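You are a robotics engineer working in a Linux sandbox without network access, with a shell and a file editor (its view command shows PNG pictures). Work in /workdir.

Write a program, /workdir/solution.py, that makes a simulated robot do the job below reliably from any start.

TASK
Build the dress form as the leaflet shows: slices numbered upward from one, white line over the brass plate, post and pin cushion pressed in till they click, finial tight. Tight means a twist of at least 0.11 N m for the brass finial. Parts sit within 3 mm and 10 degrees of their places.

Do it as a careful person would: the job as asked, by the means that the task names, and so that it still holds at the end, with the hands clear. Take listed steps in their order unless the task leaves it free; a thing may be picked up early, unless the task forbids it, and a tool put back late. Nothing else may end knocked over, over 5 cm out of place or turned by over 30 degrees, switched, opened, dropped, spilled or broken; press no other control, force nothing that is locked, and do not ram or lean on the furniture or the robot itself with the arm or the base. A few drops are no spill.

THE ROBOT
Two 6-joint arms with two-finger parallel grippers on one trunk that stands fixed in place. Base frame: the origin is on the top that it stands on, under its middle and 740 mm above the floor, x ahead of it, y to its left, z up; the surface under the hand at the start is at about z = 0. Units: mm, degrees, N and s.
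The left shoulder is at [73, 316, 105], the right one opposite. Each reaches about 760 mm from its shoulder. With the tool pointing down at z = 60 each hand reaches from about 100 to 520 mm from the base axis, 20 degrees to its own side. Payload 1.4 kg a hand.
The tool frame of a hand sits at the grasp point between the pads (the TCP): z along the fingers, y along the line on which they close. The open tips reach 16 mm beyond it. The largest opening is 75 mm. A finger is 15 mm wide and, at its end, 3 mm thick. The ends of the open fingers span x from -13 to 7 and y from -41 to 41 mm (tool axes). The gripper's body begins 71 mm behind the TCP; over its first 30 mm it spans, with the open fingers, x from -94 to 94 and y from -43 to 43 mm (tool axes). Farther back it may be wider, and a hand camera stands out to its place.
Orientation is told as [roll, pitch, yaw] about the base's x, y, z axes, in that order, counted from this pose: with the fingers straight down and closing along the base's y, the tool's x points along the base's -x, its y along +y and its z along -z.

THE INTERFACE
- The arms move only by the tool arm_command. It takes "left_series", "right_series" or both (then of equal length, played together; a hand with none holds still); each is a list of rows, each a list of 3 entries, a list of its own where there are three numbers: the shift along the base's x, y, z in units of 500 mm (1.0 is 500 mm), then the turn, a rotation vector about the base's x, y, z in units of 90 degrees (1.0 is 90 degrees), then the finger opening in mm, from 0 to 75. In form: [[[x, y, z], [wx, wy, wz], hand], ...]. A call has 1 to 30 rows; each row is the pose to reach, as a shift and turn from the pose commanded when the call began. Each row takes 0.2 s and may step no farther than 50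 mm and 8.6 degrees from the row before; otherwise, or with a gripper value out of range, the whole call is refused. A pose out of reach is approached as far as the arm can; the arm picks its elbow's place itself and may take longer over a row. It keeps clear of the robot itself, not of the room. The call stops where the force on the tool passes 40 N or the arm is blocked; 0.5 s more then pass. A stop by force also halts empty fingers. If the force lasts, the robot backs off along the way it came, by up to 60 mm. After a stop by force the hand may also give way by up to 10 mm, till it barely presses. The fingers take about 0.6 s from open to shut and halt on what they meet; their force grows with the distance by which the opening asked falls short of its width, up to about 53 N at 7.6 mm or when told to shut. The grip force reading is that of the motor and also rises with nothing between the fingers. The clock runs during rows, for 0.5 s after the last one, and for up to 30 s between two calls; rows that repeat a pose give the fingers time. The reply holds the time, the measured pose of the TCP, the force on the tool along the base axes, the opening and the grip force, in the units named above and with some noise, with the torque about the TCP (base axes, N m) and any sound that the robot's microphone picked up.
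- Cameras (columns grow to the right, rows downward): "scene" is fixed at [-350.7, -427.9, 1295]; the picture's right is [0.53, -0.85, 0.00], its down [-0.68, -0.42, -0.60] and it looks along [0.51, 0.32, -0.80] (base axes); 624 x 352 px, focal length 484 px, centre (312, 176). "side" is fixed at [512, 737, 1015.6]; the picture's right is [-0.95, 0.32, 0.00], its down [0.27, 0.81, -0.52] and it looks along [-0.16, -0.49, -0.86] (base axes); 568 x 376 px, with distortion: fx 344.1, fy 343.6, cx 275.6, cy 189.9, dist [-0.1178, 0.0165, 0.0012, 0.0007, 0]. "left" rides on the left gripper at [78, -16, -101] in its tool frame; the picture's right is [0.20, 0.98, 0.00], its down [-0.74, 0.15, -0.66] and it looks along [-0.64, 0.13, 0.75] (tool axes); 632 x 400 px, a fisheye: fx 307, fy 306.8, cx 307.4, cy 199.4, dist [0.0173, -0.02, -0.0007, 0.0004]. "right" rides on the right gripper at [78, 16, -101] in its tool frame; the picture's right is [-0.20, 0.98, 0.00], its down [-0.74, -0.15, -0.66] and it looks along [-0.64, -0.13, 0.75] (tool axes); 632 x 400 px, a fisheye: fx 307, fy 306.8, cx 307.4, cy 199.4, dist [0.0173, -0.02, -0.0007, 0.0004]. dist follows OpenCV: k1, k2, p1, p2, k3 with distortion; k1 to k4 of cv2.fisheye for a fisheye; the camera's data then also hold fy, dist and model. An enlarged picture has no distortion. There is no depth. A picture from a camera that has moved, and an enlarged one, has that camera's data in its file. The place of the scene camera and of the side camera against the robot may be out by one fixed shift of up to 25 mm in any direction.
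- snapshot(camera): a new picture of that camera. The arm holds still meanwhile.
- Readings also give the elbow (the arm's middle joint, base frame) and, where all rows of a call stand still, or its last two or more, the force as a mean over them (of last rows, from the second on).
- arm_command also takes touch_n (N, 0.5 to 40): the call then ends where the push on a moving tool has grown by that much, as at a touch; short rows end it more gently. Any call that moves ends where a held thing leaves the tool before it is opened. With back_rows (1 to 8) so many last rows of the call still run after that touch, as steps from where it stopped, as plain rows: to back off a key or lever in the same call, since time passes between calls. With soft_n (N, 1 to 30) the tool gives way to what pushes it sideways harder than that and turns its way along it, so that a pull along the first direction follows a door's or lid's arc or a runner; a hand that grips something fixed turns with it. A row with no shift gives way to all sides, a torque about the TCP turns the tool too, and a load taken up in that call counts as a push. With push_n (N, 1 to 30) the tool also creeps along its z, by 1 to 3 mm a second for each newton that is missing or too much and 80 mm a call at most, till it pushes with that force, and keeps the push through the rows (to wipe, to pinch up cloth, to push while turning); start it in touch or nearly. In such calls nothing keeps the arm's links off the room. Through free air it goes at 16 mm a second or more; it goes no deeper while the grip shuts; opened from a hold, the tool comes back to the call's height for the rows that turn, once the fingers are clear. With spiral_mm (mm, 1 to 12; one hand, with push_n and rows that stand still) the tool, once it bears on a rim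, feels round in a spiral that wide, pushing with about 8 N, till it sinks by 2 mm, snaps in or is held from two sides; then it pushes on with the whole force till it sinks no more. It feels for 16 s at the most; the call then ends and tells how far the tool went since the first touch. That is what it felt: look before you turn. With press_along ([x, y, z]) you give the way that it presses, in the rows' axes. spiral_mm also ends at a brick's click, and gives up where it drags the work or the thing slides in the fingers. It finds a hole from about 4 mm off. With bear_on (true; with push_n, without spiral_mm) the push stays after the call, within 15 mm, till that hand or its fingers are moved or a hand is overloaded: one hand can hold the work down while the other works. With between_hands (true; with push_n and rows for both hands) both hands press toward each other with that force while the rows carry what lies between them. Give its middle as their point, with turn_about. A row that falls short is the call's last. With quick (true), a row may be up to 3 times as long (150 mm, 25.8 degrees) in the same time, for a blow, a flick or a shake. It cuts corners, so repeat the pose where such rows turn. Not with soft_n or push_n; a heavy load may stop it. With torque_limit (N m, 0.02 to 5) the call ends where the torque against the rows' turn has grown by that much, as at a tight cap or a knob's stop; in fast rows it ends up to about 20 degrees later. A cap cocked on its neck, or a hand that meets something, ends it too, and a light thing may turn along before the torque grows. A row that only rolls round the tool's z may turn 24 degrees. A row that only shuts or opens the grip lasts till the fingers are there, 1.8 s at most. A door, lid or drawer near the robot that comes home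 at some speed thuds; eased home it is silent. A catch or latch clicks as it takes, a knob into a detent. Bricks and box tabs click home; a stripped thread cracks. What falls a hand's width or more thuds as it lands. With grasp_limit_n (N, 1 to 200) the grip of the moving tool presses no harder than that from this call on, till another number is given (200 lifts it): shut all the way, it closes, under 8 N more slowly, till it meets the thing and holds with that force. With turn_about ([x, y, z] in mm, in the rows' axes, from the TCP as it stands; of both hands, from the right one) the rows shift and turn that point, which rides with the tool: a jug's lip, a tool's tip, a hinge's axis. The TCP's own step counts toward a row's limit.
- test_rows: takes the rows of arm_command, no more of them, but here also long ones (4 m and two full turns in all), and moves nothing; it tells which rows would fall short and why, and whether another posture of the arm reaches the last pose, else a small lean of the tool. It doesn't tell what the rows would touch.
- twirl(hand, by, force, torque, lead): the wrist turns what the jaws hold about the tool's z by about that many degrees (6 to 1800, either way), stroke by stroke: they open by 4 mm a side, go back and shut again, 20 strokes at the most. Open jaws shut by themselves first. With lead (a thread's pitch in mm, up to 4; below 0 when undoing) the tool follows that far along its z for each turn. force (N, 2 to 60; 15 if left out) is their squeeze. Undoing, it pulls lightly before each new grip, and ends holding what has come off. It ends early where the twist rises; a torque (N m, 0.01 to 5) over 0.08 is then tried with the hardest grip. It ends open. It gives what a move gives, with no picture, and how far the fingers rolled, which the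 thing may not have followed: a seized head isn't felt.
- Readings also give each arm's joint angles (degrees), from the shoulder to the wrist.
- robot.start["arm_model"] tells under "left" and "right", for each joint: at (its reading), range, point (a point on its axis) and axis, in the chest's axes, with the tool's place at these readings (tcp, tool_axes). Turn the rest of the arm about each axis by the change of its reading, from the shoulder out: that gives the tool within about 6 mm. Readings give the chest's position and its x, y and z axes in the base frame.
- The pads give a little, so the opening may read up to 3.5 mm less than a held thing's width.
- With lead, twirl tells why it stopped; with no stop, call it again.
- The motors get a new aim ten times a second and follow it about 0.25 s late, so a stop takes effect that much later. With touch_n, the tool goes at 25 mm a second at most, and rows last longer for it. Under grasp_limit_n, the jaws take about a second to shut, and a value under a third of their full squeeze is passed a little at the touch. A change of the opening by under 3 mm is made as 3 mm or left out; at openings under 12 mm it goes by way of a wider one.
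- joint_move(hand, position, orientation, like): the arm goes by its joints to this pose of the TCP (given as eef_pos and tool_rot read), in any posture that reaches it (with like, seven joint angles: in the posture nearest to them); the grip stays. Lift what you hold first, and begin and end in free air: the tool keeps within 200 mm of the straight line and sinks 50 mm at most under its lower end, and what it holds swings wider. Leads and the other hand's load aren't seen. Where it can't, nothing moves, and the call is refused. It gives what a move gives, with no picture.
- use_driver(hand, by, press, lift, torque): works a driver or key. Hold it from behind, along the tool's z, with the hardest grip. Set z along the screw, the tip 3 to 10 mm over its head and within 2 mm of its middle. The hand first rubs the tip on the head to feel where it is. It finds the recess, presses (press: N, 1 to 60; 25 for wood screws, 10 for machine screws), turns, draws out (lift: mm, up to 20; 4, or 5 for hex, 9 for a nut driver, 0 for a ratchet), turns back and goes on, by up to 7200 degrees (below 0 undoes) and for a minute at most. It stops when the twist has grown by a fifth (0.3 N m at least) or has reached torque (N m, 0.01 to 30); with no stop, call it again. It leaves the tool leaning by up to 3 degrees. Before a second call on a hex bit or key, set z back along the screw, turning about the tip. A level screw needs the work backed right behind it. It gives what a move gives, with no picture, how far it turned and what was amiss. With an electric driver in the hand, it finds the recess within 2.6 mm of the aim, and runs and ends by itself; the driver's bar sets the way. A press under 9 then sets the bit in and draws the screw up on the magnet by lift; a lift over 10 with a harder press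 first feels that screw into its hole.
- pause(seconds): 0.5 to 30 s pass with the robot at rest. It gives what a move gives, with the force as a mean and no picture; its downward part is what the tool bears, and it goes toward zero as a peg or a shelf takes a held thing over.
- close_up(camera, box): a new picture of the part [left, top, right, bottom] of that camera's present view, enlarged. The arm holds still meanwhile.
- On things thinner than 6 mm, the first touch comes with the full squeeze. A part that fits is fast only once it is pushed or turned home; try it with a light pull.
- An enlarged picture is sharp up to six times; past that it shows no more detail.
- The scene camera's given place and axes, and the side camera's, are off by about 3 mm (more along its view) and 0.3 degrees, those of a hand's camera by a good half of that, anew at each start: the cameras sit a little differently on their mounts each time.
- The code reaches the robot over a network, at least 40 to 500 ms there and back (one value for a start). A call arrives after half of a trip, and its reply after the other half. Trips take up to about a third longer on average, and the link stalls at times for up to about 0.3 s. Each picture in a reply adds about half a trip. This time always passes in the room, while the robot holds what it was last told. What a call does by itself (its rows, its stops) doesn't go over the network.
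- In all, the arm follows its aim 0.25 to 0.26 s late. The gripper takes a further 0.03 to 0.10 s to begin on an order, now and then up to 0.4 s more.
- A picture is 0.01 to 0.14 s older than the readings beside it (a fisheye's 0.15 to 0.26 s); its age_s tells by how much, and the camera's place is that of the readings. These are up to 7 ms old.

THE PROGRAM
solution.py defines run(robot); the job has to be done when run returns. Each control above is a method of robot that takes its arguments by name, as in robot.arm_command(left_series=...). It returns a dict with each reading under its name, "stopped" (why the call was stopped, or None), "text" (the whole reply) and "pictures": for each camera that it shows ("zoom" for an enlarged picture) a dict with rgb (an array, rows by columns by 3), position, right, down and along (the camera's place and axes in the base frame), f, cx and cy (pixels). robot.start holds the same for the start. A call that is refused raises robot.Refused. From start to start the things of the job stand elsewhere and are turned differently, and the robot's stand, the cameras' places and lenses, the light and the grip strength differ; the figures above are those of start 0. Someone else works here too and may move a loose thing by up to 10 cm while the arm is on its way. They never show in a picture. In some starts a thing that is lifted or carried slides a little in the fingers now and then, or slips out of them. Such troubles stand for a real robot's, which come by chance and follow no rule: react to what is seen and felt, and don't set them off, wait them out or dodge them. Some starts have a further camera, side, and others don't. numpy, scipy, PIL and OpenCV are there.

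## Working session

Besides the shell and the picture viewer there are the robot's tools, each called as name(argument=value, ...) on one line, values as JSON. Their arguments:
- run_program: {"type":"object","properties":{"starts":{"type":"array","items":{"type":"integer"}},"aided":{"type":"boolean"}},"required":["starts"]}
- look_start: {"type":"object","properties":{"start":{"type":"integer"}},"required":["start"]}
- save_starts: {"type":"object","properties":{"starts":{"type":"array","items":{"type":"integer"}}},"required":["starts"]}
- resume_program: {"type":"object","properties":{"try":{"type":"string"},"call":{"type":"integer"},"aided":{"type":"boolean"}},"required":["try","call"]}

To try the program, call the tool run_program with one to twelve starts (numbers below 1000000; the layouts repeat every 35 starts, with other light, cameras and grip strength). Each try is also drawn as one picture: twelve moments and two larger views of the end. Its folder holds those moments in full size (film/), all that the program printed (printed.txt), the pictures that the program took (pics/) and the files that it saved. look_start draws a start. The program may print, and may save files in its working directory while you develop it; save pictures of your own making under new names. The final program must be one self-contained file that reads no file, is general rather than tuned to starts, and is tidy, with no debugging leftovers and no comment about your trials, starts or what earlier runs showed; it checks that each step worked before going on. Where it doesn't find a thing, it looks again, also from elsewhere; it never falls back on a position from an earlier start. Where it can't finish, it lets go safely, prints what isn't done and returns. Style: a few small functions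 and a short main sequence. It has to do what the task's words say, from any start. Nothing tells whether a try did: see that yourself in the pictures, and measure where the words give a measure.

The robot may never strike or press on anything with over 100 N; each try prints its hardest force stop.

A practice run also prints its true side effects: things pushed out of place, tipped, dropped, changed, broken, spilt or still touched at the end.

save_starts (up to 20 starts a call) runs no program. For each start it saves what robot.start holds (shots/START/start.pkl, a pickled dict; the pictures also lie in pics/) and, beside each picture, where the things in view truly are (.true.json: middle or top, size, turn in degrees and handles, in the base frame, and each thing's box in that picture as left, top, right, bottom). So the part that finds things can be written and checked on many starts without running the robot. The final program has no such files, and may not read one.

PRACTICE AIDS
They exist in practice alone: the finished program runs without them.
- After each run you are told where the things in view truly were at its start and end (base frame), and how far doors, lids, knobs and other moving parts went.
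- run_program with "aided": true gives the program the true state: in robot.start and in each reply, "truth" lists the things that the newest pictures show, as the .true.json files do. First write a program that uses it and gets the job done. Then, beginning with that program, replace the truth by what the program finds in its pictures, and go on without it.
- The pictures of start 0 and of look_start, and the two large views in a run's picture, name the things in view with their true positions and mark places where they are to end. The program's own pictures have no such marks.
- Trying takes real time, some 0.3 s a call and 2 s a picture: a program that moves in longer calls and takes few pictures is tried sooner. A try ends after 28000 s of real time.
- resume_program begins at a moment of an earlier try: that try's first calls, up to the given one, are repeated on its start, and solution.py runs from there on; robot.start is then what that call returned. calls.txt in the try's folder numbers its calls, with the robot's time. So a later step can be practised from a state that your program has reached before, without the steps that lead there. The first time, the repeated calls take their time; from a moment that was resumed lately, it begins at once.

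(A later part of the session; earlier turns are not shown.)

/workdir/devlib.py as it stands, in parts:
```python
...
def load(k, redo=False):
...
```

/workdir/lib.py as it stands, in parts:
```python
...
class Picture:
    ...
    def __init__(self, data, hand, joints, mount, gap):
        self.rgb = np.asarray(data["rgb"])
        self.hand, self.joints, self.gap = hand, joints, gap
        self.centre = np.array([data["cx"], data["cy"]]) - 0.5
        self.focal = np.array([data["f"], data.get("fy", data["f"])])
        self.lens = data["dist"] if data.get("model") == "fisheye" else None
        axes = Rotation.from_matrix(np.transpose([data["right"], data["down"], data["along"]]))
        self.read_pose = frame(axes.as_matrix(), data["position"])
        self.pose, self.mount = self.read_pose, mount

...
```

View /workdir/runs/053_start136/film.png

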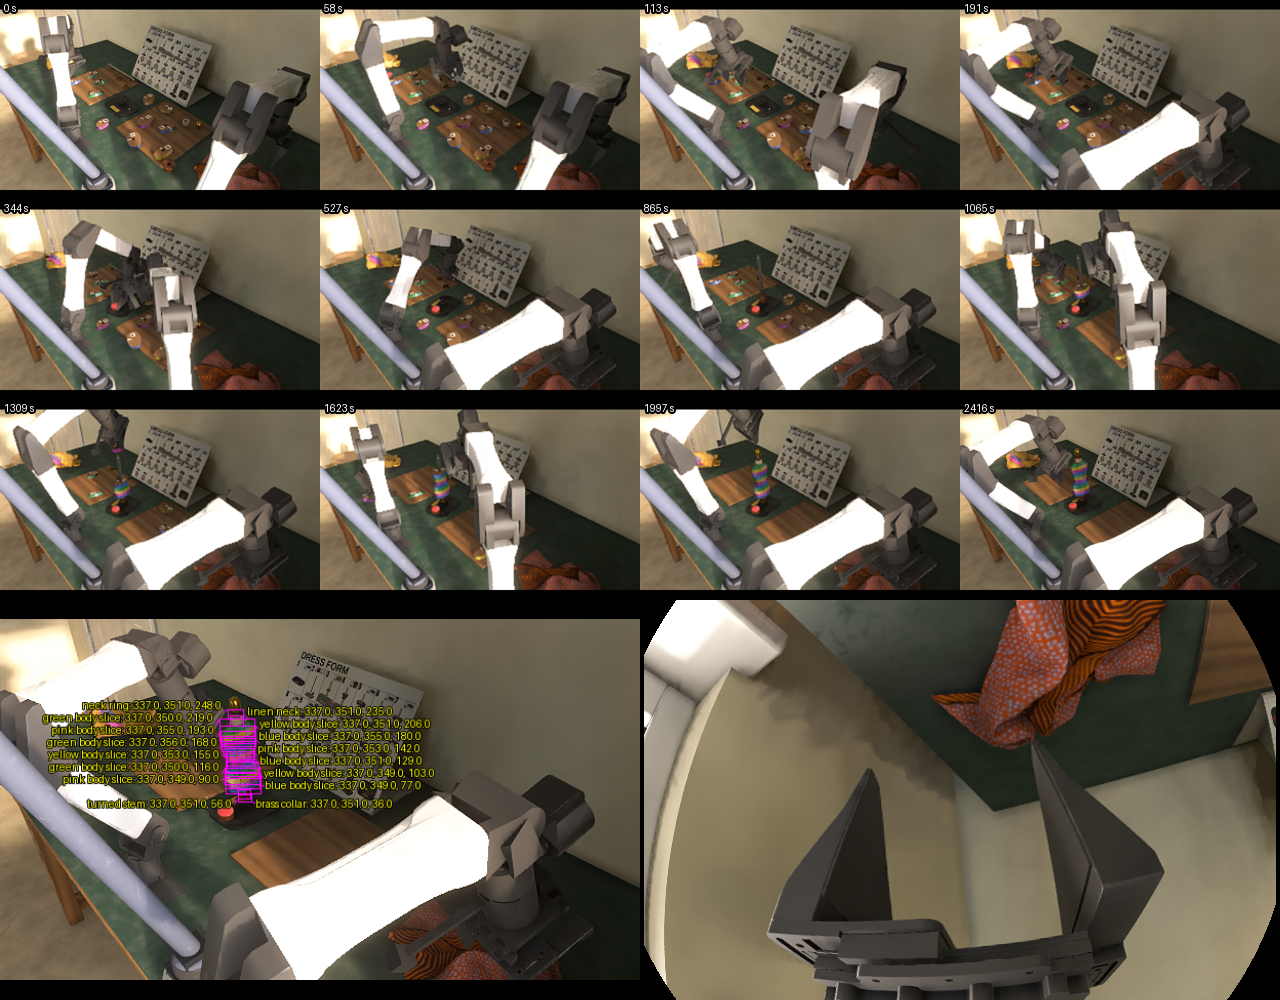

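```bash
cd /workdir && cat > t_end.py <<'E'
import cv2,glob,json,numpy as np
B={136:(337,351,-179),122:(340,417,-137),109:(331,138,-49),112:(340,419,-147),114:(329,-159,-148),116:(343,314,-164),119:(361,268,-32),126:(327,137,-43),128:(325,-56,-130),131:(342,144,-53)}
def proj(j,p):
    d=np.array(p)-j['position']; z=d@j['along']; return np.array([j['cx']+j['f']*(d@j['right'])/z,j['cy']+j['f']*(d@j['down'])/z]),z
def sq(im,s=256):
    k=s/max(im.shape[:2]); im=cv2.resize(im,None,fx=k,fy=k,interpolation=cv2.INTER_AREA if k<1 else cv2.INTER_CUBIC); o=np.zeros((s,s,3),np.uint8); o[:im.shape[0],:im.shape[1]]=im[:s,:s]; return (255*(o/255.)**.75).astype(np.uint8)
A,F,W=[],[],[]
for k,(x,y,a) in B.items():
    d=f'runs/053_start{k}'; j=json.load(open(glob.glob(d+'/pics/*scene.json')[0])); im=cv2.imread(sorted(glob.glob(d+'/film/*.png'))[-1]); s=im.shape[1]/624
    u,v=(proj(j,(x,y,125))[0]*s).astype(int); r=int(75*s); im=cv2.copyMakeBorder(im,r,r,r,r,0); A.append(sq(im[v:v+2*r,u:u+2*r]))
    Z=sorted(glob.glob(d+'/pics/*zoom.png'),key=lambda f:int(f.split('/')[-1].split('_')[0])); F.append(sq(cv2.imread(Z[-1])[::-1,::-1]))
    best=None
    for f in Z:
        j=json.load(open(f[:-3]+'json')); (u,v),z=proj(j,(x,y,83)); 
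        if z<=0: continue
        h,w=cv2.imread(f).shape[:2]; e=np.hypot(u-w/2,v-h/2)*z/j['f']
        if best is None or e<best[0]: best=(e,f)
    W.append(sq(cv2.imread(best[1])[::-1,::-1]))
    for L in (A,F,W): cv2.putText(L[-1],str(k),(3,15),0,.55,(0,255,255),1,cv2.LINE_AA)
g=lambda L:np.vstack([np.hstack(L[i:i+5]) for i in range(0,len(L),5)])
cv2.imwrite('v/end053.png',g(A+F)); cv2.imwrite('v/line053.png',g(W))
E
python3 t_end.py
```

```text
(no output)
```

View /workdir/v/end053.png

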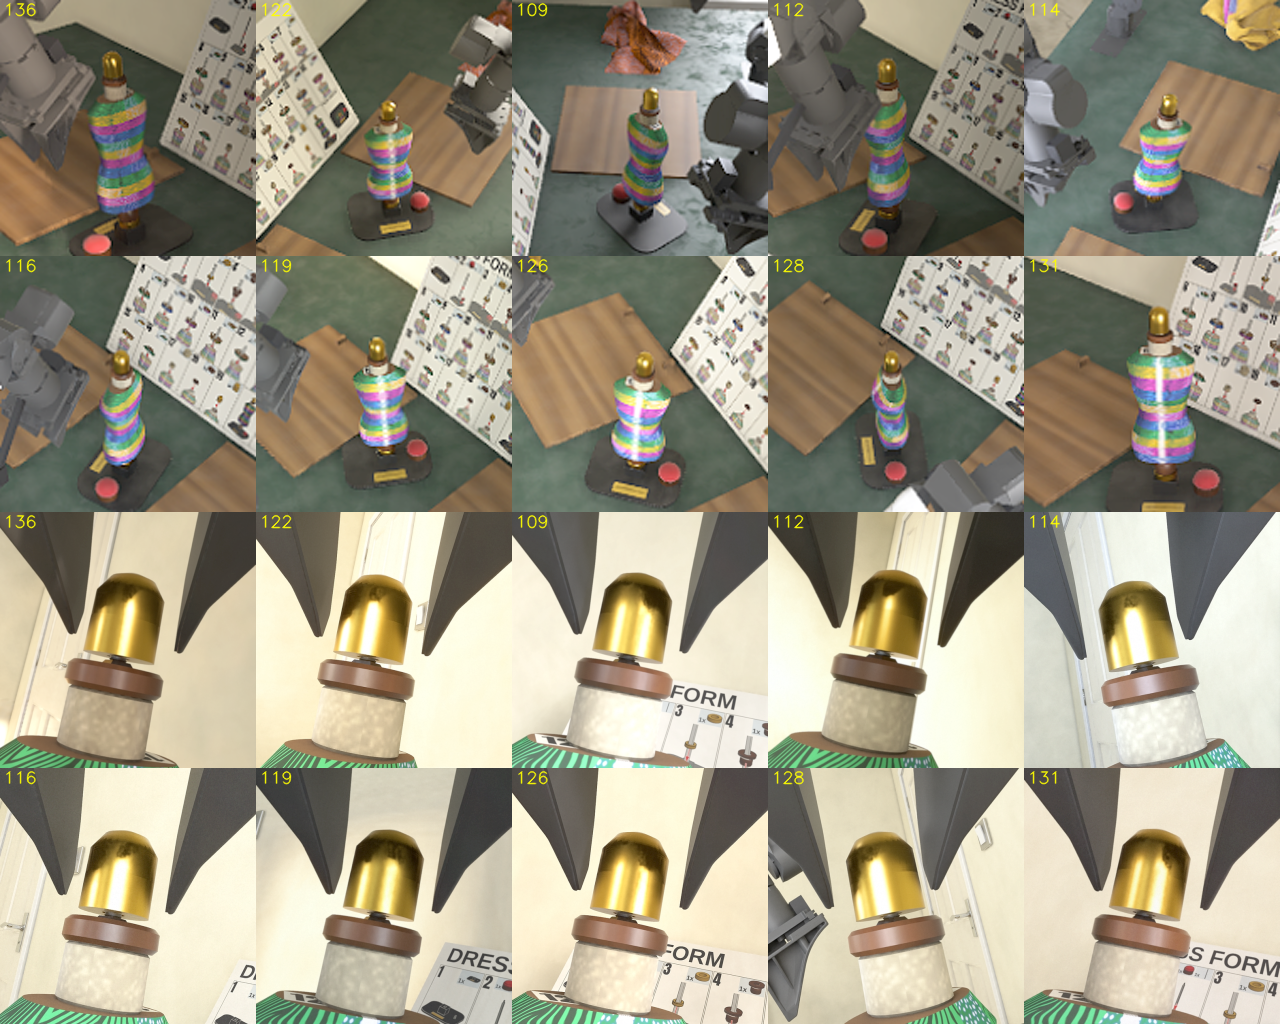

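View /workdir/v/line053.png

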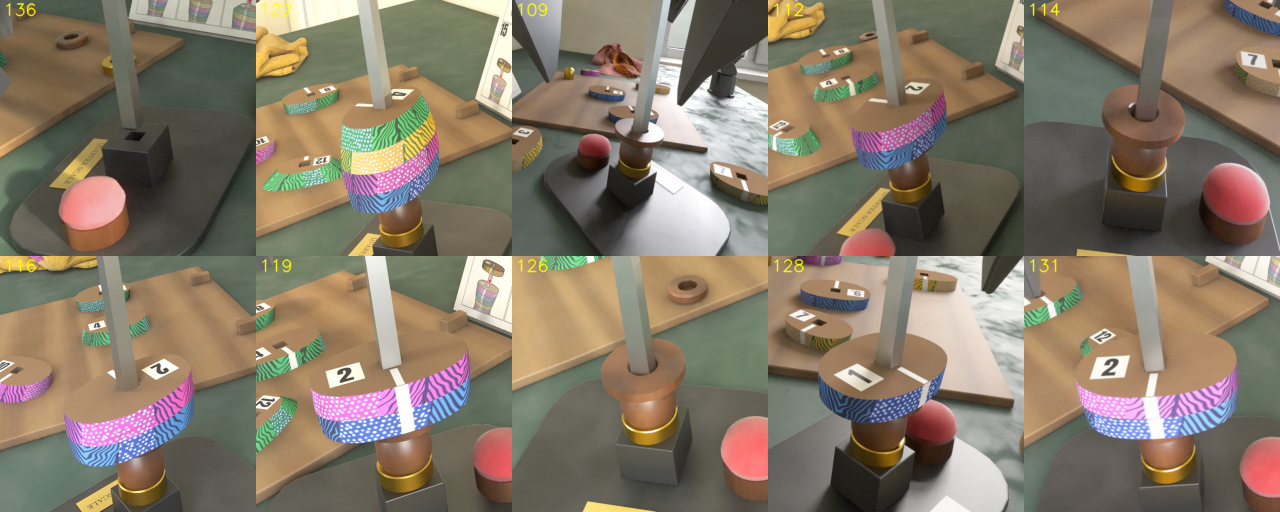

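```bash
cd /workdir && export OMP_NUM_THREADS=1 OPENBLAS_NUM_THREADS=1; for f in $(grep -l "^.*gap" runs/04[4-8]_start*/trace.txt runs/04[4-8]_start*/printed.txt 2>/dev/null | head -2); do echo $f; grep -E "gap|swing" $f | tail -22 | cut -c1-200; done; grep -n -i -E "trial|earlier|debug|layout|start [0-9]|truth|open\(|imwrite|TODO" solution.py; grep -n "^import\|^from" solution.py; cmp solution.py best_051.py && echo final-is-tested
```

```text
runs/044_start20/trace.txt
sink left t=2632.6 [315.9 421.5 268.9] F[-2.5 -1.6  4.7] gap 26.2 depth=15.3 lead=13.6 off=[-0.2  0.6] turn=[ 0.9 -2.1 -0.2]
wiggle left t=2636.8 [315.9 421.5 255.2] F[ 1.3 -0.5  0.3] gap 26.2 
down left t=2639.3 [316.4 421.8 249.7] F[0.  0.4 1.3] gap 26.2 depth=34.4 want=37.0 off=[0.3 0.9]
fetch left t=2643.1 [296.4 412.9 303.2] F[-0.5 -0.5 -0.8] gap 40.0 part=neck ring cost=[1.3 0. ] tilt=50.0
at left t=2661.3 [464.9 504.   18.2] F[-0.3  0.5  0. ] gap 44.2 off=[-0.2 -0.4 -0.9]
gripped left t=2663.2 [464.3 503.6  16.5] F[-0.6 -0.5  0.3] gap 31.0 want=32.0
error left t=2675.4 [315.1 420.3 285.8] F[-0.7  0.8 -0.3] gap 31.0 error=[-2.1  0.9 -0.7] turn=[-0.2  0.1 -0.2]
error left t=2684.4 [316.7 421.7 286.6] F[ 0.2 -0.6 -0.5] gap 31.0 error=[-1.2 -0.1  0. ] turn=[ 0.2  0.1 -0.1]
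sink left t=2687.2 [316.3 422.  286.1] F[-0.2 -0.9  0.8] gap 31.0 depth=-4.6 lead=3.0 off=[-0.7 -0.8] turn=[ 0.4 -0.4 -0.1]
sink left t=2688.3 [317.2 422.8 282.5] F[1.  0.1 1.1] gap 31.0 depth=-1.0 lead=2.9 off=[ 0.1 -0. ] turn=[ 0.4 -0.4 -0.1]
sink left t=2689.3 [317.6 423.5 278.7] F[-0.2 -1.1  0.8] gap 31.0 depth=2.8 lead=2.6 off=[0.6 0.6] turn=[ 0.4 -0.4 -0.1]
sink left t=2690.4 [316.9 421.7 276. ] F[ 0.1  1.3 -0.4] gap 31.0 depth=5.5 lead=3.4 off=[-0.1 -1.1] turn=[ 0.4 -0.4 -0.1]
sink left t=2691.4 [316.1 422.6 273.7] F[ 1.1 -0.1  0.5] gap 31.0 depth=7.8 lead=4.6 off=[-1.  -0.2] turn=[ 0.4 -0.4 -0.1]
sink left t=2692.4 [317.  422.4 270.7] F[ 0.5 -0.3  1. ] gap 31.0 depth=10.8 lead=4.3 off=[-0.1 -0.4] turn=[ 0.4 -0.4 -0.2]
sink left t=2693.4 [316.9 421.6 268.3] F[-0.2 -0.7  1. ] gap 31.0 depth=13.3 lead=1.1 off=[-0.1 -1.2] turn=[ 0.5 -0.6 -0.2]
sink left t=2694.5 [316.7 421.6 268. ] F[-0.4 -0.5  0.7] gap 31.0 depth=13.5 lead=4.3 off=[-0.4 -1.3] turn=[ 0.7 -1.1 -0.2]
sink left t=2695.7 [316.4 422.7 267.6] F[-1.7 -1.4  1.5] gap 31.0 depth=14.0 lead=7.4 off=[-0.7 -0.1] turn=[ 0.9 -1.6 -0.1]
sink left t=2696.7 [316.2 421.9 267.3] F[-2.4 -1.9  4.2] gap 31.0 depth=14.2 lead=10.6 off=[-0.8 -0.9] turn=[ 1.2 -2.2 -0.2]
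sink left t=2697.8 [316.  422.3 266.8] F[-2.8 -0.6  4.5] gap 31.0 depth=14.7 lead=13.6 off=[-1.  -0.5] turn=[ 1.4 -2.9 -0.2]
wiggle left t=2702.0 [316.9 423.2 262.2] F[ 0.  -0.1  3.5] gap 29.4 
down left t=2704.1 [317.9 422.7 262.4] F[-1.1 -0.2  2.1] gap 29.4 depth=19.2 want=19.0 off=[ 0.8 -0.1]
end left t=3722.2 [201.5 337.5 188.1] F[0.3 0.1 1. ] gap 74.6 calls=1474
runs/044_start21/trace.txt
gap 5.8 {}
swing left t=2118.3 [325.9 144.7 273.7] F[-0.6  2.6  0.5] gap 23.0 a=-51.4 T=[ -9. -12.   6.] stopped=None
gap 5.4 {}
swing left t=2136.4 [326.8 143.6 274.9] F[-1.5  2.   0.2] gap 23.0 a=-51.9 T=[ -2. -25.   2.] stopped=None
gap 5.1 {}
swing left t=2151.0 [325.7 143.2 275.3] F[-1.   3.7  1.8] gap 23.0 a=-51.5 T=[-6. -5.  4.] stopped=None
gap 4.9 {}
swing left t=2166.4 [327.1 144.  273.8] F[-3.   0.4 -0.5] gap 23.0 a=-51.9 T=[  3. -31.  -1.] stopped=None
gap 4.6 {}
swing left t=2183.3 [325.8 143.1 274.7] F[-2.2  3.4  2.7] gap 23.0 a=-51.4 T=[ 4. -4. -2.] stopped=None
gap 4.3 {}
swing left t=2201.8 [326.7 142.6 273.3] F[-2.1  3.4  2.6] gap 22.8 a=-51.2 T=[10. -1. -2.] stopped=None
gap 4.0 {}
swing left t=2221.3 [327.8 142.  273.5] F[-1.7  3.   2.1] gap 22.8 a=-51.5 T=[-2. -6.  0.] stopped=None
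gap 3.7 {}
swing left t=2236.4 [327.2 143.6 273. ] F[-1.8  2.8  1.7] gap 23.0 a=-51.4 T=[ -1. -12.   7.] stopped=None
gap 3.4 {}
swing left t=2253.6 [326.4 144.5 273.7] F[-0.4  3.  -0.9] gap 23.0 a=-46.4 T=[ -7. -15. -15.] stopped=stopped in row 27 (left hand): the torque grew by the amount asked; the commanded pose is now the 
gap 3.1 {}
swing left t=2263.2 [320.6 139.7 270. ] F[0.7 1.3 0.2] gap 23.2 a=49.5 T=[  3.  -4. -20.] stopped=stopped in row 3 (left hand): the torque grew by the amount asked; the commanded pose is now the measu
gap 3.2 {}
end left t=2272.0 [205.9 342.5 193.8] F[ 0.5 -0.5  1. ] gap 36.1 calls=1381
5:import contextlib
6:import copy
7:import functools
8:import itertools
9:import re
10:from dataclasses import dataclass, field, replace
12:import cv2
13:import numpy as np
14:from scipy import ndimage
15:from scipy.linalg import block_diag
16:from scipy.spatial.transform import Rotation
final-is-tested
```

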